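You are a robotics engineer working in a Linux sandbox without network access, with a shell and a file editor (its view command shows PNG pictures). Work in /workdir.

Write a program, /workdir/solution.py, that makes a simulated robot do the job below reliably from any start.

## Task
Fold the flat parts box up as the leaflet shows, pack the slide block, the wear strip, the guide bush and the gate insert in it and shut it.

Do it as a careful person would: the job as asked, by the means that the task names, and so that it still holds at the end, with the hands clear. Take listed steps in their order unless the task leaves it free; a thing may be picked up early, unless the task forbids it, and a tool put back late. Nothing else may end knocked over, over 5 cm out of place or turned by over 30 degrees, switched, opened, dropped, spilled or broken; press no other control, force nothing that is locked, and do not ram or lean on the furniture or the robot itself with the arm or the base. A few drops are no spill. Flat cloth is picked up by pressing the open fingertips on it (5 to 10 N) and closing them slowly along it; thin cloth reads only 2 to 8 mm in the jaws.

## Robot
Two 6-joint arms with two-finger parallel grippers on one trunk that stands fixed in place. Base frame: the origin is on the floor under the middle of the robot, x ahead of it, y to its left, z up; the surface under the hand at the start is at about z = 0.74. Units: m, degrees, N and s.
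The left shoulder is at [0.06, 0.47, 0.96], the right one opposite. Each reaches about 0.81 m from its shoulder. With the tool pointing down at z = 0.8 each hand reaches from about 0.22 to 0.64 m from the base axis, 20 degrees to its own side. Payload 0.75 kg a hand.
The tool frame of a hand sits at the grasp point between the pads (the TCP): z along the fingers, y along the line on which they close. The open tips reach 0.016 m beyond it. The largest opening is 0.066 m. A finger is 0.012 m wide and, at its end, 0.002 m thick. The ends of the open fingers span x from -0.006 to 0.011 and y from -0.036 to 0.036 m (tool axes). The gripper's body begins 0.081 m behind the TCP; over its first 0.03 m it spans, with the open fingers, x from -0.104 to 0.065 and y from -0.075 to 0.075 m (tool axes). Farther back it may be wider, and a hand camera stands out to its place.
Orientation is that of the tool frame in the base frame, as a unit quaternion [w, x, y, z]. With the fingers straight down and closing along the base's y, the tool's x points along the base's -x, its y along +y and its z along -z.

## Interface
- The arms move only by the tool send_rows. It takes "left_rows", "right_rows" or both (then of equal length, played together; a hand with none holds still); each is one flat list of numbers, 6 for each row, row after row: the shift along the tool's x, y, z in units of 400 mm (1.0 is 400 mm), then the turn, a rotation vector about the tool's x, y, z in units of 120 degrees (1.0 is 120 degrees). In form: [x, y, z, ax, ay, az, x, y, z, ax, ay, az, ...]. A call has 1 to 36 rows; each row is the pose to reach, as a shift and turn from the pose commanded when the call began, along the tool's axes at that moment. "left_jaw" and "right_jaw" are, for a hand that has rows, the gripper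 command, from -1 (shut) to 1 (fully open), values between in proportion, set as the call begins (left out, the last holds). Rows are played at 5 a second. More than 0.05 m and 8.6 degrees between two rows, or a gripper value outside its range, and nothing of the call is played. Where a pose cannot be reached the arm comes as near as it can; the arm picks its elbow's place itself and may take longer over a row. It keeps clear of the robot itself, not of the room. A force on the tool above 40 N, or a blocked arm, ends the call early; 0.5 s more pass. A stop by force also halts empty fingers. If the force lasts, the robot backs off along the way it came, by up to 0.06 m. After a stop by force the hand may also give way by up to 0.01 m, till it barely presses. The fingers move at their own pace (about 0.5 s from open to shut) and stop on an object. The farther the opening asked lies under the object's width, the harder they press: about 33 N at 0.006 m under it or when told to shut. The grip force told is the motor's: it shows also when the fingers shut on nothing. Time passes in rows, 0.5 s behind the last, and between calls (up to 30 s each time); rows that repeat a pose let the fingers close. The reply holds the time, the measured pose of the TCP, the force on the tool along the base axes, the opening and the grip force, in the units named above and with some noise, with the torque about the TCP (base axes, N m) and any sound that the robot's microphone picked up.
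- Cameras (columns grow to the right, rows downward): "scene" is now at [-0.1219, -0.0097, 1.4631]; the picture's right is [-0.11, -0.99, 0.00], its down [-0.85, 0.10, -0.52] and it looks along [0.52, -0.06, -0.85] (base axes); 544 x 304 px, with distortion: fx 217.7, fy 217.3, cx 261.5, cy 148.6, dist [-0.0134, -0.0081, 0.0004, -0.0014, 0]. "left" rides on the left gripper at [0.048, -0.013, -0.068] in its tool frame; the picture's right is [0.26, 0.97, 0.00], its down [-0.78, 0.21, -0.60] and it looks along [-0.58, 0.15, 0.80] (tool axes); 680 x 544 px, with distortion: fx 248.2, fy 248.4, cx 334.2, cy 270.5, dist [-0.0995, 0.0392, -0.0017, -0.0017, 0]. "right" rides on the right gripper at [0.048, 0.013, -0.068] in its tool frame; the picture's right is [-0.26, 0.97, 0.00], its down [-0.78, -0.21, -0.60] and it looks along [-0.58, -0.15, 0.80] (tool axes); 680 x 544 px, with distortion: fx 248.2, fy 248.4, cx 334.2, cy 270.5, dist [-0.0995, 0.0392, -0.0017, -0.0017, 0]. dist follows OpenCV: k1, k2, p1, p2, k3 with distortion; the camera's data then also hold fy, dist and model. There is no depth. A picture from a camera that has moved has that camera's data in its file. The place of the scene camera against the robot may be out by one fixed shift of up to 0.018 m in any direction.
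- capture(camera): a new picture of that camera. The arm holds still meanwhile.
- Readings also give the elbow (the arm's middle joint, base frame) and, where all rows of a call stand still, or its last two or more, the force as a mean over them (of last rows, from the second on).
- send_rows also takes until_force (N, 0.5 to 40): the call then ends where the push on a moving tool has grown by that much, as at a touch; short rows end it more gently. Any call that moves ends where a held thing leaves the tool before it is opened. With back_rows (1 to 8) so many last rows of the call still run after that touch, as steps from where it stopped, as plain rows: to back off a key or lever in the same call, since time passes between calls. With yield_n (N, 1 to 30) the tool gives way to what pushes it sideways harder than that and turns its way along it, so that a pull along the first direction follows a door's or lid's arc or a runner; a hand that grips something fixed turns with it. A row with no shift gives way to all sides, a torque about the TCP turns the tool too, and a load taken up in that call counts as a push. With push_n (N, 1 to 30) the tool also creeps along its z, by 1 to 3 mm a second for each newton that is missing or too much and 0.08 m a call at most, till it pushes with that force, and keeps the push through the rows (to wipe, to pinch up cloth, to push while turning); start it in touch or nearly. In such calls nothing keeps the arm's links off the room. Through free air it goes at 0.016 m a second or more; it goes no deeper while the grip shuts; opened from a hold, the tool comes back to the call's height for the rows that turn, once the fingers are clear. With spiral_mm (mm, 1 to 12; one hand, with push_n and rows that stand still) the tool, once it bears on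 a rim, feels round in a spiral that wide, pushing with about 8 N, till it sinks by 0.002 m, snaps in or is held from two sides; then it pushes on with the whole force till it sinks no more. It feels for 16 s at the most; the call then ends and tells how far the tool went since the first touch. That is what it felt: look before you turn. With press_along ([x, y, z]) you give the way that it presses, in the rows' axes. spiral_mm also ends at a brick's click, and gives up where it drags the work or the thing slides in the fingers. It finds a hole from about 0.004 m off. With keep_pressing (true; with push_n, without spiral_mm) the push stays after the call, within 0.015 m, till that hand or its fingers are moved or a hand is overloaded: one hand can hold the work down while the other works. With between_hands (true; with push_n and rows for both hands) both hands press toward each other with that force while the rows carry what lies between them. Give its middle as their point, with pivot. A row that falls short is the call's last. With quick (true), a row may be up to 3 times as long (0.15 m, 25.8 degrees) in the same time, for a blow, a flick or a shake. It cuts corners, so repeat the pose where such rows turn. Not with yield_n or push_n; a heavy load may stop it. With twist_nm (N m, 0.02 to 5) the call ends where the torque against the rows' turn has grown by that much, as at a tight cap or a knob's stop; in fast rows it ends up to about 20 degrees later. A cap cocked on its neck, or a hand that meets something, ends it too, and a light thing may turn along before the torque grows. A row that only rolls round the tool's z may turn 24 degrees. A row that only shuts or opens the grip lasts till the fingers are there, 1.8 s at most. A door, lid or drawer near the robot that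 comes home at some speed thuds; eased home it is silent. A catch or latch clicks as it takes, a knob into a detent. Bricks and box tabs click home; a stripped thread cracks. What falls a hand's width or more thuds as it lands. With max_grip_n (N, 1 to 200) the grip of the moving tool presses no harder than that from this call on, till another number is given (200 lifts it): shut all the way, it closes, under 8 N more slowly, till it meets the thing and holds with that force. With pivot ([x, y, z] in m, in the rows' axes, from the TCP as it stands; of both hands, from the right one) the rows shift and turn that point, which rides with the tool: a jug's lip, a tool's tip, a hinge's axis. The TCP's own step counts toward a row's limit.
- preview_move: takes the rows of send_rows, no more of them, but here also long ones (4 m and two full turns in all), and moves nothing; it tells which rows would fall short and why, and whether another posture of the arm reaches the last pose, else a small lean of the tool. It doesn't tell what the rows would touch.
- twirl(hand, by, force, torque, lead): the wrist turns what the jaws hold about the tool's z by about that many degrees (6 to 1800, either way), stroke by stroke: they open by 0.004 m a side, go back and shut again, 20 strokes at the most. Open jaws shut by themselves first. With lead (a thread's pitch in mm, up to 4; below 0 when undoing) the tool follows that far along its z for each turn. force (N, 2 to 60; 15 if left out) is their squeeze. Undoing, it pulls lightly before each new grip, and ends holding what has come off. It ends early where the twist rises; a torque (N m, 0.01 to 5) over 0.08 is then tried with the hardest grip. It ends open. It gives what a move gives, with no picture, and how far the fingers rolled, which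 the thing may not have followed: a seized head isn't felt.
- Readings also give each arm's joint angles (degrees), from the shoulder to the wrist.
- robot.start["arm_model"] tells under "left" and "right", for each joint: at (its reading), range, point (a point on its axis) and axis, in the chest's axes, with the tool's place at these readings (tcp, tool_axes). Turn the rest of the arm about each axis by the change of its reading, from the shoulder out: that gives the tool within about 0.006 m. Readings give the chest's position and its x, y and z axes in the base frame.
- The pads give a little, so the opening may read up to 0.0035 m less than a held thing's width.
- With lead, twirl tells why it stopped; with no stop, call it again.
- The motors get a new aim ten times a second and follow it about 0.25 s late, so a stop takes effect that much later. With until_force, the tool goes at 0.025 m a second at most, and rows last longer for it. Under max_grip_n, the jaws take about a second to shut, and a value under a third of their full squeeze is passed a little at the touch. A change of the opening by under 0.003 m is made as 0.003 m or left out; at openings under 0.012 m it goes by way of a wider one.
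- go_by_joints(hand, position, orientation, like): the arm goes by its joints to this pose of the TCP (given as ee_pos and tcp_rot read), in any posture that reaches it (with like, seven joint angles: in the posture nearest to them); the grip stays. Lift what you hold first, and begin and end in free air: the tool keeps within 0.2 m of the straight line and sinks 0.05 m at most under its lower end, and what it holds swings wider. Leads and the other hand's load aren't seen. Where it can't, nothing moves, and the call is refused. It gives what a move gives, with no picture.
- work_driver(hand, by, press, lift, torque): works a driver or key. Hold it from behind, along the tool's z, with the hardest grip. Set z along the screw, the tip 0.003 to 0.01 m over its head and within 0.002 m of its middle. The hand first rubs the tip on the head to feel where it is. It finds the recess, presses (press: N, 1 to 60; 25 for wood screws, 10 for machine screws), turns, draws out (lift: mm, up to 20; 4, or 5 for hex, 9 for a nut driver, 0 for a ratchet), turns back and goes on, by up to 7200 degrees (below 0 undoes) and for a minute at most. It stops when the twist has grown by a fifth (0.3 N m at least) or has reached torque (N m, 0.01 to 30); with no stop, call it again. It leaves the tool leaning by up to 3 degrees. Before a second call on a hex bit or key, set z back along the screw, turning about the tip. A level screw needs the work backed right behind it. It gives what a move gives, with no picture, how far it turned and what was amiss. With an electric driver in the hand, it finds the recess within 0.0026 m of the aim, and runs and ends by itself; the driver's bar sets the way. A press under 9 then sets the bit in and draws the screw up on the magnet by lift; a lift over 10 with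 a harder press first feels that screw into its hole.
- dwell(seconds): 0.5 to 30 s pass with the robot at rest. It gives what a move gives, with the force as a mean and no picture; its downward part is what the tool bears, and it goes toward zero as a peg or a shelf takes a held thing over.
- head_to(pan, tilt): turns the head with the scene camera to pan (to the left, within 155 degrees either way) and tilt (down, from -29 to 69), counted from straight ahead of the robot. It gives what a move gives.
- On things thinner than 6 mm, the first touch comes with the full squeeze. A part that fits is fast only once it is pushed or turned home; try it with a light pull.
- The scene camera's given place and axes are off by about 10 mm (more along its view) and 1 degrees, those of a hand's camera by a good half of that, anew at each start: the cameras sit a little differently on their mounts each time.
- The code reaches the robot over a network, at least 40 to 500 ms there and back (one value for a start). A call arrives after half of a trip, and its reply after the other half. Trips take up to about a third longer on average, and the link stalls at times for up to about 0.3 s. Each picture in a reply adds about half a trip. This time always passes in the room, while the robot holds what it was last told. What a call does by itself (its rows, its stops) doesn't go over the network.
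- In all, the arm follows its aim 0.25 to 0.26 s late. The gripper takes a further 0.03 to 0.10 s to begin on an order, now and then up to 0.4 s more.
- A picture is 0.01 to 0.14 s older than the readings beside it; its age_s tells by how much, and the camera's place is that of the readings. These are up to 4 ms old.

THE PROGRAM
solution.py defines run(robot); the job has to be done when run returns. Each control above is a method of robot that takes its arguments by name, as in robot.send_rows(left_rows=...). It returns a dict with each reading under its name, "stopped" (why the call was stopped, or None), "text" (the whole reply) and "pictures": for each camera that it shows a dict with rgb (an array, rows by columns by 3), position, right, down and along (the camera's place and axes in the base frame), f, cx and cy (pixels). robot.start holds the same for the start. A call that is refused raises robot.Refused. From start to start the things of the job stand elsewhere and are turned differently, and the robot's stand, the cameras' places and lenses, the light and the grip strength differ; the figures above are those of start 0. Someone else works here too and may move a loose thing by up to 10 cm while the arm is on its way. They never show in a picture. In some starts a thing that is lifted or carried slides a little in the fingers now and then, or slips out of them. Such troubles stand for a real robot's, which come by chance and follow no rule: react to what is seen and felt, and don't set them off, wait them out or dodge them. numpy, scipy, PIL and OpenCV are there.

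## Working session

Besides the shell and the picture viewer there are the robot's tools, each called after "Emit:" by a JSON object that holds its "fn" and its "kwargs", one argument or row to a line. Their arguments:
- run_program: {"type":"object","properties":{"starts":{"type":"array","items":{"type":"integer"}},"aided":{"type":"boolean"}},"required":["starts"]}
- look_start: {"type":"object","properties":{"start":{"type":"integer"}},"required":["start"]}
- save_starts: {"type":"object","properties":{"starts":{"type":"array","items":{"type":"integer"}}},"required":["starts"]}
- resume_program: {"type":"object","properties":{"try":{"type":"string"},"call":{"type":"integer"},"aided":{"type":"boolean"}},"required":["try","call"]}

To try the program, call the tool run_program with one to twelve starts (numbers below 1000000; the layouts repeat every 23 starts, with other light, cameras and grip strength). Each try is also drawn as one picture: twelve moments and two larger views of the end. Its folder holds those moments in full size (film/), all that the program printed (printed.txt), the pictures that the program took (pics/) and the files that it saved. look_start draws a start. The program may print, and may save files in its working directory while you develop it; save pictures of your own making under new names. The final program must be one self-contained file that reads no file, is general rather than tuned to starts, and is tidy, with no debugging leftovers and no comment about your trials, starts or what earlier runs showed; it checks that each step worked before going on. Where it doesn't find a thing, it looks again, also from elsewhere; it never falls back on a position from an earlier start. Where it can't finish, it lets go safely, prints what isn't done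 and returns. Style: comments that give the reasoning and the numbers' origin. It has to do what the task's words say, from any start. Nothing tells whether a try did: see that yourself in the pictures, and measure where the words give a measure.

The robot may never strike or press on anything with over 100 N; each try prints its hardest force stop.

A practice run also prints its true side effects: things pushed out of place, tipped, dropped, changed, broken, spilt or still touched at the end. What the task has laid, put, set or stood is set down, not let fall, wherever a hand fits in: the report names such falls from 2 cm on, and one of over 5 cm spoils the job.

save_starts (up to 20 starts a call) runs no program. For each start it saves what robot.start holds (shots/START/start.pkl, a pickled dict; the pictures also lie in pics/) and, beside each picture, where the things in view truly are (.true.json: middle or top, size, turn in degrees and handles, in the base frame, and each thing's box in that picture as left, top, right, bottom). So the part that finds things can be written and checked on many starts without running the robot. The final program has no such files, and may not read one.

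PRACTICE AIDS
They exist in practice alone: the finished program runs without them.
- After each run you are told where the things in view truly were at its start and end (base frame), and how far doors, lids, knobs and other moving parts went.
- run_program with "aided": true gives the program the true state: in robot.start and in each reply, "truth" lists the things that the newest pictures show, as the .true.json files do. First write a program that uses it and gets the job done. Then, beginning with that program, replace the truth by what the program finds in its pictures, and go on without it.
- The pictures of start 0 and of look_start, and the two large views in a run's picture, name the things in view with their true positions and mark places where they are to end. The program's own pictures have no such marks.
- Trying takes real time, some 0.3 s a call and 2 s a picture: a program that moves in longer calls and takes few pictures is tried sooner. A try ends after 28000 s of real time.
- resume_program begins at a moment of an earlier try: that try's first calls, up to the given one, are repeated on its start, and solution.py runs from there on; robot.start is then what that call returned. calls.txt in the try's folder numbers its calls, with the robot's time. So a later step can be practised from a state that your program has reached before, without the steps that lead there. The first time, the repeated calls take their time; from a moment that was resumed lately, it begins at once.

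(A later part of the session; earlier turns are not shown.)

Emit:
{"fn": "run_program", "kwargs": {
  "starts": [3,5,10,12,13,16,17,20],
  "aided": true
}}

```text
start 3: the program ran to its end; ended at 1092 s after 762 calls; force stops 4, the hardest at 60 N; side effects: none; picture: runs/072_start3/film.png
truly, at the start (base frame, m): flat parts box middle [0.325, -0.174, 0.741], turned -169.0 degrees; slide block middle [0.336, 0.225, 0.761], turned -7.0 degrees; flat parts box inside top [0.326, -0.175, 0.743], turned -169.0 degrees; wear strip middle [0.417, 0.127, 0.76], turned -7.0 degrees; guide bush middle [0.427, 0.214, 0.761], turned -7.0 degrees; gate insert middle [0.326, 0.138, 0.76], turned -7.0 degrees; flat parts box wall top middle [0.302, -0.052, 0.741], turned to -0.0 degrees (shut 90.0, open 0.0); flat parts box inner wall middle [0.297, -0.025, 0.741], turned to -0.0 degrees (shut 90.0, open 0.0); flat parts box front wall middle [0.307, -0.079, 0.741], turned to -0.0 degrees (shut 90.0, open 0.0); flat parts box right front ear middle [0.193, -0.1, 0.741], turned to -0.0 degrees (shut 90.0, open 0.0); flat parts box left front ear middle [0.421, -0.056, 0.741], turned to -0.0 degrees (shut 90.0, open 0.0); flat parts box right side middle [0.211, -0.195, 0.741], turned to 0.0 degrees (shut 90.0, open 0.0); flat parts box left side middle [0.44, -0.152, 0.741], turned to 0.0 degrees (shut 90.0, open 0.0); flat parts box back wall middle [0.344, -0.268, 0.741], turned to -0.0 degrees (shut 90.0, open 0.0); grey kit board middle [0.375, 0.168, 0.746], turned -7.0 degrees; flat parts box right back ear middle [0.23, -0.289, 0.741], turned to 0.0 degrees (shut 90.0, open 0.0)
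truly, at the end (base frame, m): flat parts box middle [0.375, -0.169, 0.742], turned -79.0 degrees; slide block middle [0.336, 0.225, 0.761], turned -7.0 degrees; flat parts box inside top [0.377, -0.168, 0.743], turned -79.0 degrees; wear strip middle [0.417, 0.127, 0.76], turned -7.0 degrees; guide bush middle [0.427, 0.214, 0.761], turned -7.0 degrees; gate insert middle [0.326, 0.138, 0.76], turned -7.0 degrees; flat parts box right front ear middle [0.317, -0.247, 0.769], turned to 82.1 degrees (shut 90.0, open 0.0); flat parts box right side middle [0.393, -0.261, 0.766], turned to 83.2 degrees (shut 90.0, open 0.0); flat parts box inner wall middle [0.298, -0.184, 0.795], turned to 71.0 degrees (shut 90.0, open 0.0); grey kit board middle [0.375, 0.168, 0.746], turned -7.0 degrees; flat parts box wall top middle [0.275, -0.189, 0.784], turned to 38.5 degrees (shut 90.0, open 0.0); flat parts box front wall middle [0.29, -0.186, 0.761], turned to 52.0 degrees (shut 90.0, open 0.0); flat parts box right back ear middle [0.459, -0.221, 0.769], turned to 80.6 degrees (shut 90.0, open 0.0); flat parts box left front ear middle [0.29, -0.118, 0.77], turned to 80.8 degrees (shut 90.0, open 0.0); blue t-shirt middle [0.542, -0.673, 0.785], its own corners (two of the hem, then the upper outer ends) [[0.589, -0.563, 0.741], [0.574, -0.59, 0.742], [0.495, -0.578, 0.77], [0.512, -0.572, 0.749]], the middle of its top edge [0.521, -0.735, 0.816], 13% lying open; flat parts box back wall middle [0.469, -0.15, 0.742], turned to -0.0 degrees (shut 90.0, open 0.0)
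truly, parts that move: flat parts box wall top turns from 90 (shut) to 0 (open) degrees: -0 at the start, -0 to 72.4 on the way, 38.5 at the end; flat parts box inner wall turns from 90 (shut) to 0 (open) degrees: -0 at the start, -0.1 to 137.4 on the way, 71 at the end; flat parts box front wall turns from 90 (shut) to 0 (open) degrees: -0 at the start, -1.4 to 90.7 on the way, 52 at the end; flat parts box right front ear turns from 90 (shut) to 0 (open) degrees: -0 at the start, -23.7 to 154.6 on the way, 82.1 at the end; flat parts box left front ear turns from 90 (shut) to 0 (open) degrees: -0 at the start, -17.6 to 149.7 on the way, 80.8 at the end; flat parts box right side turns from 90 (shut) to 0 (open) degrees: 0 at the start, 0 to 147.9 on the way, 83.2 at the end; flat parts box left side turns from 90 (shut) to 0 (open) degrees: 0 at the start, 0 to 145.6 on the way, 81.5 at the end; flat parts box back wall turns from 90 (shut) to 0 (open) degrees: -0 at the start, -1.7 to 1.5 on the way, -0 at the end
mishap: stopped in row 1 (left hand): the force on the tool passed its limit at 40 N (the readings are from after the stop); the commanded pose is now the measured one
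mishap: stopped in row 4 (right hand): the force on the tool passed its limit at 60 N (the readings are from after the stop); the commanded pose is now the measured one
mishap: stopped in row 4 (right hand): the force on the tool passed its limit at 48 N (the readings are from after the stop); the commanded pose is now the measured one
mishap: stopped in row 4 (right hand): the force on the tool passed its limit at 54 N (the readings are from after the stop); the commanded pose is now the measured one
Stopped: the front wall's tabs are not in their slots. Not done: roll the front wall and lock its tabs; fold the right wing; fold the left wing; fold the flap; raise the back wall; pack the slide block; pack the wear strip; pack the guide bush; pack the gate insert; shut the lid.

start 5: the program ran to its end; ended at 1725 s after 1121 calls; force stops 0; side effects: none; picture: runs/072_start5/film.png
truly, at the start (base frame, m): flat parts box middle [0.422, -0.258, 0.741], turned -113.0 degrees; slide block middle [0.325, 0.043, 0.761], turned 69.0 degrees; flat parts box inside top [0.424, -0.258, 0.743], turned -113.0 degrees; wear strip middle [0.439, 0.098, 0.76], turned 69.0 degrees; guide bush middle [0.357, 0.129, 0.761], turned 69.0 degrees; gate insert middle [0.406, 0.012, 0.76], turned 69.0 degrees; grey kit board middle [0.389, 0.067, 0.746], turned 69.0 degrees; flat parts box front wall middle [0.334, -0.221, 0.741], turned to -0.0 degrees (shut 90.0, open 0.0); flat parts box wall top middle [0.308, -0.21, 0.741], turned to -0.0 degrees (shut 90.0, open 0.0); flat parts box inner wall middle [0.283, -0.199, 0.741], turned to 0.0 degrees (shut 90.0, open 0.0); flat parts box right front ear middle [0.288, -0.327, 0.741], turned to -0.0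 degrees (shut 90.0, open 0.0); flat parts box left front ear middle [0.377, -0.113, 0.741], turned to -0.0 degrees (shut 90.0, open 0.0); flat parts box right side middle [0.378, -0.365, 0.741], turned to 0.0 degrees (shut 90.0, open 0.0); flat parts box left side middle [0.467, -0.15, 0.741], turned to 0.0 degrees (shut 90.0, open 0.0); flat parts box back wall middle [0.511, -0.295, 0.741], turned to -0.0 degrees (shut 90.0, open 0.0); flat parts box right back ear middle [0.466, -0.402, 0.741], turned to 0.0 degrees (shut 90.0, open 0.0)
truly, at the end (base frame, m): flat parts box middle [0.313, -0.142, 0.741], turned -156.0 degrees; slide block middle [0.328, 0.044, 0.761], turned 71.0 degrees; flat parts box inside top [0.313, -0.144, 0.743], turned -156.0 degrees; wear strip middle [0.44, 0.101, 0.76], turned 70.0 degrees; guide bush middle [0.358, 0.13, 0.761], turned 71.0 degrees; gate insert middle [0.475, 0.066, 0.76], turned 165.0 degrees; flat parts box lid flap middle [0.403, -0.344, 0.868], turned to 39.6 degrees (shut 90.0, open 0.0); flat parts box right lid wing middle [0.299, -0.321, 0.821], turned to 95.2 degrees (shut 90.0, open 0.0); flat parts box lid middle [0.381, -0.295, 0.805], turned to 15.9 degrees (shut 90.0, open 0.0); flat parts box left lid wing middle [0.456, -0.25, 0.821], turned to 90.6 degrees (shut 90.0, open 0.0); flat parts box right back ear middle [0.283, -0.235, 0.767], turned to 80.7 degrees (shut 90.0, open 0.0); flat parts box back wall middle [0.351, -0.228, 0.752], turned to 24.7 degrees (shut 90.0, open 0.0); flat parts box right side middle [0.229, -0.18, 0.766], turned to 88.5 degrees (shut 90.0, open 0.0); flat parts box left back ear middle [0.401, -0.182, 0.767], turned to 82.5 degrees (shut 90.0, open 0.0); grey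 kit board middle [0.392, 0.069, 0.746], turned 71.0 degrees; flat parts box wall top middle [0.285, -0.08, 0.791], turned to 78.9 degrees (shut 90.0, open 0.0)
truly, parts that move: flat parts box front wall turns from 90 (shut) to 0 (open) degrees: -0 at the start, -1.4 to 90.7 on the way, 89.5 at the end; flat parts box wall top turns from 90 (shut) to 0 (open) degrees: -0 at the start, -0 to 82.5 on the way, 78.9 at the end; flat parts box inner wall turns from 90 (shut) to 0 (open) degrees: 0 at the start, -0.4 to 136.7 on the way, 100.1 at the end; flat parts box right front ear turns from 90 (shut) to 0 (open) degrees: -0 at the start, -50.8 to 153.6 on the way, 89.9 at the end; flat parts box left front ear turns from 90 (shut) to 0 (open) degrees: -0 at the start, -22.1 to 153.7 on the way, 89.6 at the end; flat parts box right side turns from 90 (shut) to 0 (open) degrees: 0 at the start, 0 to 148.8 on the way, 88.5 at the end; flat parts box left side turns from 90 (shut) to 0 (open) degrees: 0 at the start, 0 to 147 on the way, 88.6 at the end; flat parts box back wall turns from 90 (shut) to 0 (open) degrees: -0 at the start, -2.7 to 60.8 on the way, 24.7 at the end
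Stopped: the back wall does not come up. Not done: raise the back wall; pack the slide block; pack the wear strip; pack the guide bush; pack the gate insert; shut the lid.

start 10: the program ran to its end; ended at 403 s after 275 calls; force stops 0; side effects: ws tee was pushed out of place; picture: runs/072_start10/film.png
truly, at the start (base frame, m): flat parts box middle [0.304, -0.189, 0.741], turned -120.0 degrees; slide block middle [0.443, 0.187, 0.761], turned -21.0 degrees; flat parts box inside top [0.305, -0.19, 0.743], turned -120.0 degrees; wear strip middle [0.498, 0.074, 0.76], turned -21.0 degrees; guide bush middle [0.529, 0.155, 0.761], turned -21.0 degrees; gate insert middle [0.412, 0.106, 0.76], turned -21.0 degrees; flat parts box back wall middle [0.387, -0.237, 0.741], turned to -0.0 degrees (shut 90.0, open 0.0); flat parts box left back ear middle [0.445, -0.136, 0.741], turned to 0.0 degrees (shut 90.0, open 0.0); flat parts box left side middle [0.362, -0.088, 0.741], turned to 0.0 degrees (shut 90.0, open 0.0); flat parts box lid middle [0.466, -0.283, 0.741], turned to -0.0 degrees (shut 90.0, open 0.0); flat parts box left lid wing middle [0.521, -0.193, 0.741], turned to 0.0 degrees (shut 90.0, open 0.0); flat parts box right back ear middle [0.328, -0.337, 0.741], turned to 0.0 degrees (shut 90.0, open 0.0); flat parts box right side middle [0.245, -0.289, 0.741], turned to 0.0 degrees (shut 90.0, open 0.0); flat parts box right lid wing middle [0.415, -0.375, 0.741], turned to 0.0 degrees (shut 90.0, open 0.0); flat parts box front wall middle [0.22, -0.14, 0.741], turned to -0.0 degrees (shut 90.0, open 0.0); flat parts box lid flap middle [0.541, -0.326, 0.741], turned to 0.0 degrees (shut 90.0, open 0.0)
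truly, at the end (base frame, m): flat parts box middle [0.45, -0.566, 0.759], turned 162.0 degrees; slide block middle [0.443, 0.187, 0.761], turned -21.0 degrees; flat parts box inside top [0.449, -0.568, 0.761], turned 162.0 degrees; wear strip middle [0.498, 0.074, 0.76], turned -21.0 degrees; guide bush middle [0.529, 0.155, 0.761], turned -21.0 degrees; gate insert middle [0.412, 0.106, 0.76], turned -21.0 degrees; flat parts box right front ear middle [0.378, -0.441, 0.768], turned to -21.6 degrees (shut 90.0, open 0.0); flat parts box right side middle [0.359, -0.535, 0.781], turned to 81.7 degrees (shut 90.0, open 0.0); flat parts box right back ear middle [0.327, -0.624, 0.791], turned to -8.5 degrees (shut 90.0, open 0.0); flat parts box front wall middle [0.479, -0.475, 0.749], turned to 2.3 degrees (shut 90.0, open 0.0); flat parts box wall top middle [0.488, -0.449, 0.747], turned to 1.1 degrees (shut 90.0, open 0.0); flat parts box inner wall middle [0.496, -0.423, 0.745], turned to 0.1 degrees (shut 90.0, open 0.0); flat parts box back wall middle [0.42, -0.657, 0.774], turned to 8.7 degrees (shut 90.0, open 0.0); flat parts box right lid wing middle [0.292, -0.71, 0.8], turned to 0.3 degrees (shut 90.0, open 0.0); flat parts box left front ear middle [0.575, -0.502, 0.773], turned to -8.2 degrees (shut 90.0, open 0.0); flat parts box left side middle [0.542, -0.593, 0.785], turned to 78.8 degrees (shut 90.0, open 0.0)
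truly, parts that move: flat parts box back wall turns from 90 (shut) to 0 (open) degrees: -0 at the start, -1.4 to 15.5 on the way, 8.7 at the end; flat parts box left back ear turns from 90 (shut) to 0 (open) degrees: 0 at the start, -22.5 to 0.5 on the way, -9.1 at the end; flat parts box left side turns from 90 (shut) to 0 (open) degrees: 0 at the start, 0 to 147.3 on the way, 78.8 at the end; flat parts box lid turns from 90 (shut) to 0 (open) degrees: -0 at the start, -0.2 to 3.1 on the way, 3.1 at the end; flat parts box left lid wing turns from 90 (shut) to 0 (open) degrees: 0 at the start, 0 to 1.2 on the way, 1.2 at the end; flat parts box right back ear turns from 90 (shut) to 0 (open) degrees: 0 at the start, -20.3 to 0.1 on the way, -8.5 at the end; flat parts box right side turns from 90 (shut) to 0 (open) degrees: 0 at the start, 0 to 146.8 on the way, 81.7 at the end; flat parts box right lid wing turns from 90 (shut) to 0 (open) degrees: 0 at the start, 0 to 0.3 on the way, 0.3 at the end
Stopped: the box cannot be made out. Not done: turn the right front ear in; turn the left front ear in; turn the right back ear in; turn the left back ear in; crease the inner wall; roll the front wall and lock its tabs; fold the right wing; fold the left wing; fold the flap; raise the back wall; pack the slide block; pack the wear strip; pack the guide bush; pack the gate insert; shut the lid.

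start 12: the program ran to its end; ended at 1242 s after 866 calls; force stops 4, the hardest at 55 N; side effects: none; picture: runs/072_start12/film.png
truly, at the start (base frame, m): flat parts box middle [0.294, -0.097, 0.741], turned 159.0 degrees; slide block middle [0.511, 0.241, 0.761], turned -121.0 degrees; flat parts box inside top [0.293, -0.099, 0.743], turned 159.0 degrees; wear strip middle [0.389, 0.207, 0.76], turned -121.0 degrees; guide bush middle [0.463, 0.162, 0.761], turned -121.0 degrees; gate insert middle [0.436, 0.286, 0.76], turned -121.0 degrees; flat parts box front wall middle [0.328, -0.007, 0.741], turned to -0.0 degrees (shut 90.0, open 0.0); flat parts box left side middle [0.402, -0.139, 0.741], turned to -0.0 degrees (shut 90.0, open 0.0); flat parts box left front ear middle [0.437, -0.048, 0.741], turned to -0.0 degrees (shut 90.0, open 0.0); flat parts box wall top middle [0.338, 0.019, 0.741], turned to -0.0 degrees (shut 90.0, open 0.0); flat parts box inner wall middle [0.348, 0.044, 0.741], turned to -0.0 degrees (shut 90.0, open 0.0); flat parts box back wall middle [0.259, -0.187, 0.741], turned to -0.0 degrees (shut 90.0, open 0.0); flat parts box left back ear middle [0.368, -0.228, 0.741], turned to 0.0 degrees (shut 90.0, open 0.0); grey kit board middle [0.443, 0.229, 0.746], turned -121.0 degrees; flat parts box right side middle [0.185, -0.055, 0.741], turned to -0.0 degrees (shut 90.0, open 0.0); flat parts box right front ear middle [0.221, 0.035, 0.741], turned to -0.0 degrees (shut 90.0, open 0.0)
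truly, at the end (base frame, m): flat parts box middle [0.381, -0.167, 0.742], turned -80.0 degrees; slide block middle [0.511, 0.241, 0.761], turned -121.0 degrees; flat parts box inside top [0.383, -0.167, 0.743], turned -80.0 degrees; wear strip middle [0.389, 0.207, 0.76], turned -121.0 degrees; guide bush middle [0.463, 0.162, 0.761], turned -121.0 degrees; gate insert middle [0.436, 0.286, 0.76], turned -121.0 degrees; flat parts box right front ear middle [0.321, -0.244, 0.77], turned to 82.3 degrees (shut 90.0, open 0.0); flat parts box right side middle [0.397, -0.26, 0.766], turned to 82.7 degrees (shut 90.0, open 0.0); grey kit board middle [0.443, 0.229, 0.746], turned -121.0 degrees; flat parts box inner wall middle [0.303, -0.18, 0.795], turned to 75.1 degrees (shut 90.0, open 0.0); flat parts box wall top middle [0.281, -0.184, 0.784], turned to 33.4 degrees (shut 90.0, open 0.0); flat parts box right back ear middle [0.464, -0.222, 0.769], turned to 80.9 degrees (shut 90.0, open 0.0); flat parts box front wall middle [0.296, -0.181, 0.761], turned to 52.2 degrees (shut 90.0, open 0.0); blue t-shirt middle [0.543, -0.572, 0.786], its own corners (two of the hem, then the upper outer ends) [[0.585, -0.473, 0.742], [0.567, -0.505, 0.741], [0.503, -0.474, 0.771], [0.518, -0.475, 0.744]], the middle of its top edge [0.522, -0.63, 0.819], 12% lying open; flat parts box left front ear middle [0.3, -0.114, 0.769], turned to 83.1 degrees (shut 90.0, open 0.0); flat parts box back wall middle [0.476, -0.151, 0.742], turned to -0.0 degrees (shut 90.0, open 0.0)
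truly, parts that move: flat parts box front wall turns from 90 (shut) to 0 (open) degrees: -0 at the start, -1.3 to 90.7 on the way, 52.2 at the end; flat parts box left side turns from 90 (shut) to 0 (open) degrees: -0 at the start, -0 to 146.6 on the way, 83.2 at the end; flat parts box left front ear turns from 90 (shut) to 0 (open) degrees: -0 at the start, -21.1 to 156.9 on the way, 83.1 at the end; flat parts box wall top turns from 90 (shut) to 0 (open) degrees: -0 at the start, -0 to 59.7 on the way, 33.4 at the end; flat parts box inner wall turns from 90 (shut) to 0 (open) degrees: -0 at the start, -0.4 to 134.3 on the way, 75.1 at the end; flat parts box back wall turns from 90 (shut) to 0 (open) degrees: -0 at the start, -1.7 to 3.4 on the way, -0 at the end; flat parts box left back ear turns from 90 (shut) to 0 (open) degrees: 0 at the start, -21.2 to 161 on the way, 84 at the end; flat parts box right side turns from 90 (shut) to 0 (open) degrees: -0 at the start, -0 to 147.2 on the way, 82.7 at the end
mishap: stopped in row 25 (right hand): the arm was blocked; the commanded pose is now the measured one
mishap: stopped in row 7 (left hand): the force on the tool passed its limit at 40 N (the readings are from after the stop); the commanded pose is now the measured one
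mishap: stopped in row 4 (right hand): the force on the tool passed its limit at 55 N (the readings are from after the stop); the commanded pose is now the measured one
mishap: stopped in row 4 (right hand): the force on the tool passed its limit at 45 N (the readings are from after the stop); the commanded pose is now the measured one
mishap: stopped in row 4 (right hand): the force on the tool passed its limit at 42 N (the readings are from after the stop); the commanded pose is now the measured one
Stopped: the front wall's tabs are not in their slots. Not done: roll the front wall and lock its tabs; fold the right wing; fold the left wing; fold the flap; raise the back wall; pack the slide block; pack the wear strip; pack the guide bush; pack the gate insert; shut the lid.

start 13: the program ran to its end; ended at 2214 s after 1291 calls; force stops 1, the hardest at 41 N; side effects: none; picture: runs/072_start13/film.png
truly, at the start (base frame, m): flat parts box middle [0.348, -0.2, 0.741], turned -130.0 degrees; slide block middle [0.484, 0.074, 0.761], turned -133.0 degrees; flat parts box inside top [0.349, -0.201, 0.743], turned -130.0 degrees; wear strip middle [0.357, 0.067, 0.76], turned -133.0 degrees; guide bush middle [0.421, 0.007, 0.761], turned -133.0 degrees; gate insert middle [0.42, 0.134, 0.76], turned -133.0 degrees; grey kit board middle [0.415, 0.077, 0.746], turned -133.0 degrees; flat parts box back wall middle [0.422, -0.261, 0.741], turned to -0.0 degrees (shut 90.0, open 0.0); flat parts box left back ear middle [0.496, -0.172, 0.741], turned to 0.0 degrees (shut 90.0, open 0.0); flat parts box left side middle [0.423, -0.111, 0.741], turned to 0.0 degrees (shut 90.0, open 0.0); flat parts box right back ear middle [0.347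, -0.35, 0.741], turned to 0.0 degrees (shut 90.0, open 0.0); flat parts box right side middle [0.273, -0.289, 0.741], turned to 0.0 degrees (shut 90.0, open 0.0); flat parts box lid middle [0.491, -0.32, 0.741], turned to 0.0 degrees (shut 90.0, open 0.0); flat parts box front wall middle [0.274, -0.138, 0.741], turned to -0.0 degrees (shut 90.0, open 0.0); flat parts box left front ear middle [0.348, -0.048, 0.741], turned to -0.0 degrees (shut 90.0, open 0.0); flat parts box left lid wing middle [0.562, -0.241, 0.741], turned to 0.0 degrees (shut 90.0, open 0.0)
truly, at the end (base frame, m): flat parts box middle [0.299, -0.122, 0.741], turned -156.0 degrees; slide block middle [0.341, -0.131, 0.752], turned -66.0 degrees; flat parts box inside top [0.3, -0.124, 0.743], turned -156.0 degrees; wear strip middle [0.277, -0.16, 0.751], turned -66.0 degrees; guide bush middle [0.321, -0.09, 0.752], turned -36.0 degrees; gate insert middle [0.256, -0.111, 0.751], turned 114.0 degrees; flat parts box right back ear middle [0.268, -0.211, 0.766], turned to 89.7 degrees (shut 90.0, open 0.0); flat parts box back wall middle [0.329, -0.189, 0.766], turned to 87.5 degrees (shut 90.0, open 0.0); grey kit board middle [0.41, 0.119, 0.746], turned -134.0 degrees; flat parts box right lid wing middle [0.222, -0.162, 0.769], turned to 89.7 degrees (shut 90.0, open 0.0); flat parts box lid middle [0.302, -0.129, 0.788], turned to 94.5 degrees (shut 90.0, open 0.0); flat parts box left back ear middle [0.386, -0.159, 0.766], turned to 89.7 degrees (shut 90.0, open 0.0); flat parts box right side middle [0.215, -0.159, 0.766], turned to 89.6 degrees (shut 90.0, open 0.0); flat parts box left lid wing middle [0.381, -0.092, 0.769], turned to 89.9 degrees (shut 90.0, open 0.0); flat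 parts box wall top middle [0.272, -0.06, 0.791], turned to 78.7 degrees (shut 90.0, open 0.0); flat parts box left side middle [0.383, -0.086, 0.766], turned to 89.6 degrees (shut 90.0, open 0.0)
truly, parts that move: flat parts box back wall turns from 90 (shut) to 0 (open) degrees: -0 at the start, -2.7 to 90.5 on the way, 87.5 at the end; flat parts box left back ear turns from 90 (shut) to 0 (open) degrees: 0 at the start, -39.9 to 152.9 on the way, 89.7 at the end; flat parts box left side turns from 90 (shut) to 0 (open) degrees: 0 at the start, 0 to 146.7 on the way, 89.6 at the end; flat parts box right back ear turns from 90 (shut) to 0 (open) degrees: 0 at the start, -27.3 to 156.8 on the way, 89.7 at the end; flat parts box right side turns from 90 (shut) to 0 (open) degrees: 0 at the start, 0 to 148.9 on the way, 89.6 at the end; flat parts box lid turns from 90 (shut) to 0 (open) degrees: 0 at the start, -0.1 to 94.5 on the way, 94.5 at the end; flat parts box front wall turns from 90 (shut) to 0 (open) degrees: -0 at the start, -2.5 to 90.6 on the way, 89.5 at the end; flat parts box left front ear turns from 90 (shut) to 0 (open) degrees: -0 at the start, -22.8 to 155 on the way, 89.6 at the end
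mishap: stopped in row 10 (right hand): the force on the tool passed its limit at 41 N (the readings are from after the stop); the commanded pose is now the measured one
mishap: stopped in row 28 (right hand): the arm was blocked; the commanded pose is now the measured one

start 16: the program ran to its end; ended at 1596 s after 1144 calls; force stops 3, the hardest at 41 N; side effects: none; picture: runs/072_start16/film.png
truly, at the start (base frame, m): flat parts box middle [0.489, -0.229, 0.741], turned 142.0 degrees; slide block middle [0.517, 0.026, 0.761], turned 160.0 degrees; flat parts box inside top [0.488, -0.23, 0.743], turned 142.0 degrees; wear strip middle [0.46, 0.139, 0.76], turned 160.0 degrees; guide bush middle [0.431, 0.058, 0.761], turned 160.0 degrees; gate insert middle [0.547, 0.108, 0.76], turned 160.0 degrees; grey kit board middle [0.492, 0.091, 0.746], turned 160.0 degrees; flat parts box right back ear middle [0.338, -0.233, 0.741], turned to 0.0 degrees (shut 90.0, open 0.0); flat parts box back wall middle [0.43, -0.305, 0.741], turned to -0.0 degrees (shut 90.0, open 0.0); flat parts box right side middle [0.397, -0.157, 0.741], turned to 0.0 degrees (shut 90.0, open 0.0); flat parts box right lid wing middle [0.289, -0.314, 0.741], turned to 0.0 degrees (shut 90.0, open 0.0); flat parts box lid middle [0.374, -0.377, 0.741], turned to 0.0 degrees (shut 90.0, open 0.0); flat parts box right front ear middle [0.457, -0.081, 0.741], turned to -0.0 degrees (shut 90.0, open 0.0); flat parts box left back ear middle [0.522, -0.375, 0.741], turned to 0.0 degrees (shut 90.0, open 0.0); flat parts box front wall middle [0.548, -0.153, 0.741], turned to -0.0 degrees (shut 90.0, open 0.0); flat parts box left side middle [0.58, -0.3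, 0.741], turned to 0.0 degrees (shut 90.0, open 0.0)
truly, at the end (base frame, m): flat parts box middle [0.32, -0.097, 0.741], turned -156.0 degrees; slide block middle [0.365, -0.112, 0.752], turned 115.0 degrees; flat parts box inside top [0.321, -0.098, 0.743], turned -156.0 degrees; wear strip middle [0.303, -0.142, 0.751], turned 114.0 degrees; guide bush middle [0.348, -0.068, 0.752], turned 110.0 degrees; gate insert middle [0.456, 0.153, 0.76], turned 162.0 degrees; flat parts box lid flap middle [0.419, -0.322, 0.832], turned to 42.7 degrees (shut 90.0, open 0.0); flat parts box right lid wing middle [0.31, -0.29, 0.804], turned to 88.2 degrees (shut 90.0, open 0.0); flat parts box lid middle [0.392, -0.26, 0.786], turned to 4.9 degrees (shut 90.0, open 0.0); flat parts box left lid wing middle [0.468, -0.221, 0.804], turned to 94.4 degrees (shut 90.0, open 0.0); flat parts box right back ear middle [0.29, -0.189, 0.767], turned to 81.3 degrees (shut 90.0, open 0.0); flat parts box back wall middle [0.358, -0.183, 0.75], turned to 19.9 degrees (shut 90.0, open 0.0); flat parts box right side middle [0.236, -0.134, 0.766], turned to 88.6 degrees (shut 90.0, open 0.0); flat parts box left back ear middle [0.408, -0.136, 0.767], turned to 82.6 degrees (shut 90.0, open 0.0); grey kit board middle [0.492, 0.097, 0.746], turned 162.0 degrees; flat parts box wall top middle [0.292, -0.034, 0.791], turned to 80.1 degrees (shut 90.0, open 0.0)
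truly, parts that move: flat parts box right back ear turns from 90 (shut) to 0 (open) degrees: 0 at the start, -23.7 to 155.9 on the way, 81.3 at the end; flat parts box back wall turns from 90 (shut) to 0 (open) degrees: -0 at the start, -1.5 to 67.1 on the way, 19.9 at the end; flat parts box right side turns from 90 (shut) to 0 (open) degrees: 0 at the start, 0 to 147.9 on the way, 88.6 at the end; flat parts box right lid wing turns from 90 (shut) to 0 (open) degrees: 0 at the start, -0.1 to 162.2 on the way, 88.2 at the end; flat parts box lid turns from 90 (shut) to 0 (open) degrees: 0 at the start, -0.5 to 25.6 on the way, 4.9 at the end; flat parts box right front ear turns from 90 (shut) to 0 (open) degrees: -0 at the start, -23.5 to 154.5 on the way, 89.9 at the end; flat parts box left back ear turns from 90 (shut) to 0 (open) degrees: 0 at the start, -18.7 to 157.6 on the way, 82.6 at the end; flat parts box front wall turns from 90 (shut) to 0 (open) degrees: -0 at the start, -0.9 to 90.6 on the way, 89.5 at the end
mishap: stopped in row 4 (right hand): the force on the tool passed its limit at 40 N (the readings are from after the stop); the commanded pose is now the measured one
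mishap: stopped in row 4 (right hand): the force on the tool passed its limit at 41 N (the readings are from after the stop); the commanded pose is now the measured one
mishap: the box has been moved
mishap: the box has been moved
mishap: stopped in row 2 (right hand): the force on the tool passed its limit at 40 N (the readings are from after the stop); the commanded pose is now the measured one
Stopped: the lid does not stay shut. Not done: shut the lid.

start 17: the program ran to its end; ended at 1005 s after 685 calls; force stops 3, the hardest at 58 N; side effects: none; picture: runs/072_start17/film.png
truly, at the start (base frame, m): flat parts box middle [0.513, -0.172, 0.741], turned 169.0 degrees; slide block middle [0.559, 0.169, 0.761], turned -170.0 degrees; flat parts box inside top [0.512, -0.174, 0.743], turned 169.0 degrees; wear strip middle [0.453, 0.237, 0.76], turned -170.0 degrees; guide bush middle [0.469, 0.152, 0.761], turned -170.0 degrees; gate insert middle [0.543, 0.254, 0.76], turned -170.0 degrees; flat parts box right side middle [0.399, -0.15, 0.741], turned to 0.0 degrees (shut 90.0, open 0.0); flat parts box right front ear middle [0.417, -0.055, 0.741], turned to -0.0 degrees (shut 90.0, open 0.0); flat parts box right back ear middle [0.381, -0.244, 0.741], turned to 0.0 degrees (shut 90.0, open 0.0); flat parts box front wall middle [0.531, -0.078, 0.741], turned to -0.0 degrees (shut 90.0, open 0.0); flat parts box wall top middle [0.536, -0.05, 0.741], turned to -0.0 degrees (shut 90.0, open 0.0); flat parts box inner wall middle [0.541, -0.024, 0.741], turned to -0.0 degrees (shut 90.0, open 0.0); grey kit board middle [0.505, 0.211, 0.746], turned -170.0 degrees; flat parts box back wall middle [0.494, -0.267, 0.741],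 turned to -0.0 degrees (shut 90.0, open 0.0); flat parts box right lid wing middle [0.373, -0.339, 0.741], turned to 0.0 degrees (shut 90.0, open 0.0); flat parts box lid middle [0.477, -0.356, 0.741], turned to 0.0 degrees (shut 90.0, open 0.0)
truly, at the end (base frame, m): flat parts box middle [0.374, -0.17, 0.741], turned -80.0 degrees; slide block middle [0.559, 0.169, 0.761], turned -170.0 degrees; flat parts box inside top [0.375, -0.169, 0.743], turned -80.0 degrees; wear strip middle [0.453, 0.237, 0.76], turned -170.0 degrees; guide bush middle [0.469, 0.152, 0.761], turned -170.0 degrees; gate insert middle [0.543, 0.254, 0.76], turned -170.0 degrees; flat parts box right front ear middle [0.314, -0.247, 0.769], turned to 82.5 degrees (shut 90.0, open 0.0); flat parts box right side middle [0.39, -0.262, 0.766], turned to 83.7 degrees (shut 90.0, open 0.0); flat parts box inner wall middle [0.297, -0.183, 0.794], turned to 70.7 degrees (shut 90.0, open 0.0); flat parts box wall top middle [0.274, -0.187, 0.784], turned to 39.4 degrees (shut 90.0, open 0.0); flat parts box right back ear middle [0.457, -0.223, 0.769], turned to 80.7 degrees (shut 90.0, open 0.0); flat parts box front wall middle [0.288, -0.185, 0.761], turned to 52.2 degrees (shut 90.0, open 0.0); grey kit board middle [0.505, 0.211, 0.746], turned -170.0 degrees; flat parts box left front ear middle [0.291, -0.118, 0.769], turned to 82.6 degrees (shut 90.0, open 0.0); flat parts box back wall middle [0.469, -0.153, 0.741], turned to -0.0 degrees (shut 90.0, open 0.0); flat parts box right lid wing middle [0.58, -0.24, 0.742], turned to 0.3 degrees (shut 90.0, open 0.0)
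truly, parts that move: flat parts box right side turns from 90 (shut) to 0 (open) degrees: 0 at the start, -0.1 to 148.1 on the way, 83.7 at the end; flat parts box right front ear turns from 90 (shut) to 0 (open) degrees: -0 at the start, -24.1 to 155 on the way, 82.5 at the end; flat parts box right back ear turns from 90 (shut) to 0 (open) degrees: 0 at the start, -24.2 to 155.7 on the way, 80.7 at the end; flat parts box front wall turns from 90 (shut) to 0 (open) degrees: -0 at the start, -1.9 to 90.7 on the way, 52.2 at the end; flat parts box wall top turns from 90 (shut) to 0 (open) degrees: -0 at the start, -0 to 72 on the way, 39.4 at the end; flat parts box inner wall turns from 90 (shut) to 0 (open) degrees: -0 at the start, -0.3 to 140.3 on the way, 70.7 at the end; flat parts box back wall turns from 90 (shut) to 0 (open) degrees: -0 at the start, -1.5 to 1 on the way, -0 at the end; flat parts box right lid wing turns from 90 (shut) to 0 (open) degrees: 0 at the start, 0 to 0.3 on the way, 0.3 at the end
mishap: stopped in row 4 (right hand): the force on the tool passed its limit at 58 N (the readings are from after the stop); the commanded pose is now the measured one
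mishap: stopped in row 4 (right hand): the force on the tool passed its limit at 51 N (the readings are from after the stop); the commanded pose is now the measured one
mishap: stopped in row 4 (right hand): the force on the tool passed its limit at 45 N (the readings are from after the stop); the commanded pose is now the measured one
Stopped: the front wall's tabs are not in their slots. Not done: roll the front wall and lock its tabs; fold the right wing; fold the left wing; fold the flap; raise the back wall; pack the slide block; pack the wear strip; pack the guide bush; pack the gate insert; shut the lid.

start 20: the program ran to its end; ended at 1685 s after 1199 calls; force stops 0; side effects: ws tee was pushed out of place; picture: runs/072_start20/film.png
truly, at the start (base frame, m): flat parts box middle [0.339, -0.151, 0.741], turned -79.0 degrees; slide block middle [0.481, 0.127, 0.761], turned -177.0 degrees; flat parts box inside top [0.341, -0.15, 0.743], turned -79.0 degrees; wear strip middle [0.384, 0.209, 0.76], turned -177.0 degrees; guide bush middle [0.389, 0.122, 0.761], turned -177.0 degrees; gate insert middle [0.476, 0.214, 0.76], turned -177.0 degrees; flat parts box left side middle [0.317, -0.037, 0.741], turned to 0.0 degrees (shut 90.0, open 0.0); flat parts box front wall middle [0.245, -0.169, 0.741], turned to -0.0 degrees (shut 90.0, open 0.0); flat parts box back wall middle [0.434, -0.132, 0.741], turned to -0.0 degrees (shut 90.0, open 0.0); flat parts box wall top middle [0.217, -0.174, 0.741], turned to -0.0 degrees (shut 90.0, open 0.0); flat parts box left front ear middle [0.221, -0.055, 0.741], turned to -0.0 degrees (shut 90.0, open 0.0); flat parts box left back ear middle [0.411, -0.019, 0.741], turned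 to 0.0 degrees (shut 90.0, open 0.0); flat parts box right side middle [0.361, -0.265, 0.741], turned to 0.0 degrees (shut 90.0, open 0.0); flat parts box inner wall middle [0.19, -0.18, 0.741], turned to -0.0 degrees (shut 90.0, open 0.0); flat parts box right front ear middle [0.266, -0.283, 0.741], turned to -0.0 degrees (shut 90.0, open 0.0); flat parts box right back ear middle [0.455, -0.246, 0.741], turned to 0.0 degrees (shut 90.0, open 0.0)
truly, at the end (base frame, m): flat parts box middle [0.33, -0.106, 0.741], turned -154.0 degrees; slide block middle [0.375, -0.116, 0.752], turned 116.0 degrees; flat parts box inside top [0.331, -0.107, 0.743], turned -154.0 degrees; wear strip middle [0.313, -0.15, 0.751], turned 116.0 degrees; guide bush middle [0.353, -0.07, 0.752], turned -124.0 degrees; gate insert middle [0.29, -0.102, 0.751], turned 116.0 degrees; flat parts box lid flap middle [0.401, -0.251, 0.902], turned to 49.8 degrees (shut 90.0, open 0.0); flat parts box right lid wing middle [0.309, -0.258, 0.834], turned to 92.9 degrees (shut 90.0, open 0.0); flat parts box lid middle [0.393, -0.235, 0.823], turned to 40.3 degrees (shut 90.0, open 0.0); flat parts box left lid wing middle [0.463, -0.183, 0.834], turned to 93.8 degrees (shut 90.0, open 0.0); flat parts box right back ear middle [0.304, -0.199, 0.766], turned to 82.5 degrees (shut 90.0, open 0.0); grey kit board middle [0.433, 0.177, 0.746], turned -177.0 degrees; flat parts box back wall middle [0.371, -0.19, 0.752], turned to 25.6 degrees (shut 90.0, open 0.0); flat parts box right side middle [0.248, -0.146, 0.766], turned to 89.3 degrees (shut 90.0, open 0.0); flat parts box left back ear middle [0.42, -0.142, 0.767], turned to 81.7 degrees (shut 90.0, open 0.0); blue t-shirt middle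 [0.555, -0.681, 0.786], its own corners (two of the hem, then the upper outer ends) [[0.581, -0.641, 0.744], [0.552, -0.659, 0.741], [0.489, -0.592, 0.775], [0.506, -0.614, 0.741]], the middle of its top edge [0.545, -0.746, 0.815], 12% lying open
truly, parts that move: flat parts box left side turns from 90 (shut) to 0 (open) degrees: 0 at the start, 0 to 147.8 on the way, 88.6 at the end; flat parts box front wall turns from 90 (shut) to 0 (open) degrees: -0 at the start, -1.5 to 90.7 on the way, 89.5 at the end; flat parts box back wall turns from 90 (shut) to 0 (open) degrees: -0 at the start, -1.2 to 90.5 on the way, 25.6 at the end; flat parts box wall top turns from 90 (shut) to 0 (open) degrees: -0 at the start, -0.1 to 81.9 on the way, 78.7 at the end; flat parts box left front ear turns from 90 (shut) to 0 (open) degrees: -0 at the start, -23.7 to 151.3 on the way, 89.6 at the end; flat parts box left back ear turns from 90 (shut) to 0 (open) degrees: 0 at the start, -23.9 to 155.9 on the way, 81.7 at the end; flat parts box right side turns from 90 (shut) to 0 (open) degrees: 0 at the start, 0 to 147.3 on the way, 89.3 at the end; flat parts box inner wall turns from 90 (shut) to 0 (open) degrees: -0 at the start, -0.2 to 140.4 on the way, 100.3 at the end
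mishap: stopped in row 26 (right hand): the arm was blocked; the commanded pose is now the measured one
mishap: the lid has come down on a wall
mishap: the lid has come down on a wall
Stopped: the box cannot be made out. Not done: shut the lid.
```

```bash
cd /workdir; wc -l src/*.py dev/*.py; ls runs | tail -20
```

```text
    86 src/a_head.py
   150 src/b_box.py
   108 src/c_view.py
   290 src/d_arm.py
   166 src/e_see.py
    85 src/f_survey.py
    70 src/g_follow.py
    71 src/h_bench.py
   266 src/i_fold.py
    95 src/j_roll.py
    50 src/k_pack.py
    71 src/m_shut.py
   363 src/n_job.py
    41 dev/armfit.py
    39 dev/base0.py
    87 dev/dbg.py
    26 dev/e.py
    20 dev/ev.py
    28 dev/fit0.py
    45 dev/kin.py
     8 dev/layouts.py
   296 dev/lib_old.py
    15 dev/load.py
    15 dev/mont.py
   109 dev/old_fold.py
    14 dev/ortho.py
    27 dev/show.py
     2 dev/sub.py
    14 dev/util0.py
    24 dev/vload.py
  2681 total
067_start0
068_start0
069_start0
070_start0
070_start2
070_start8
071_start0
071_start11
071_start14
071_start2
071_start3
071_start8
072_start10
072_start12
072_start13
072_start16
072_start17
072_start20
072_start3
072_start5
```

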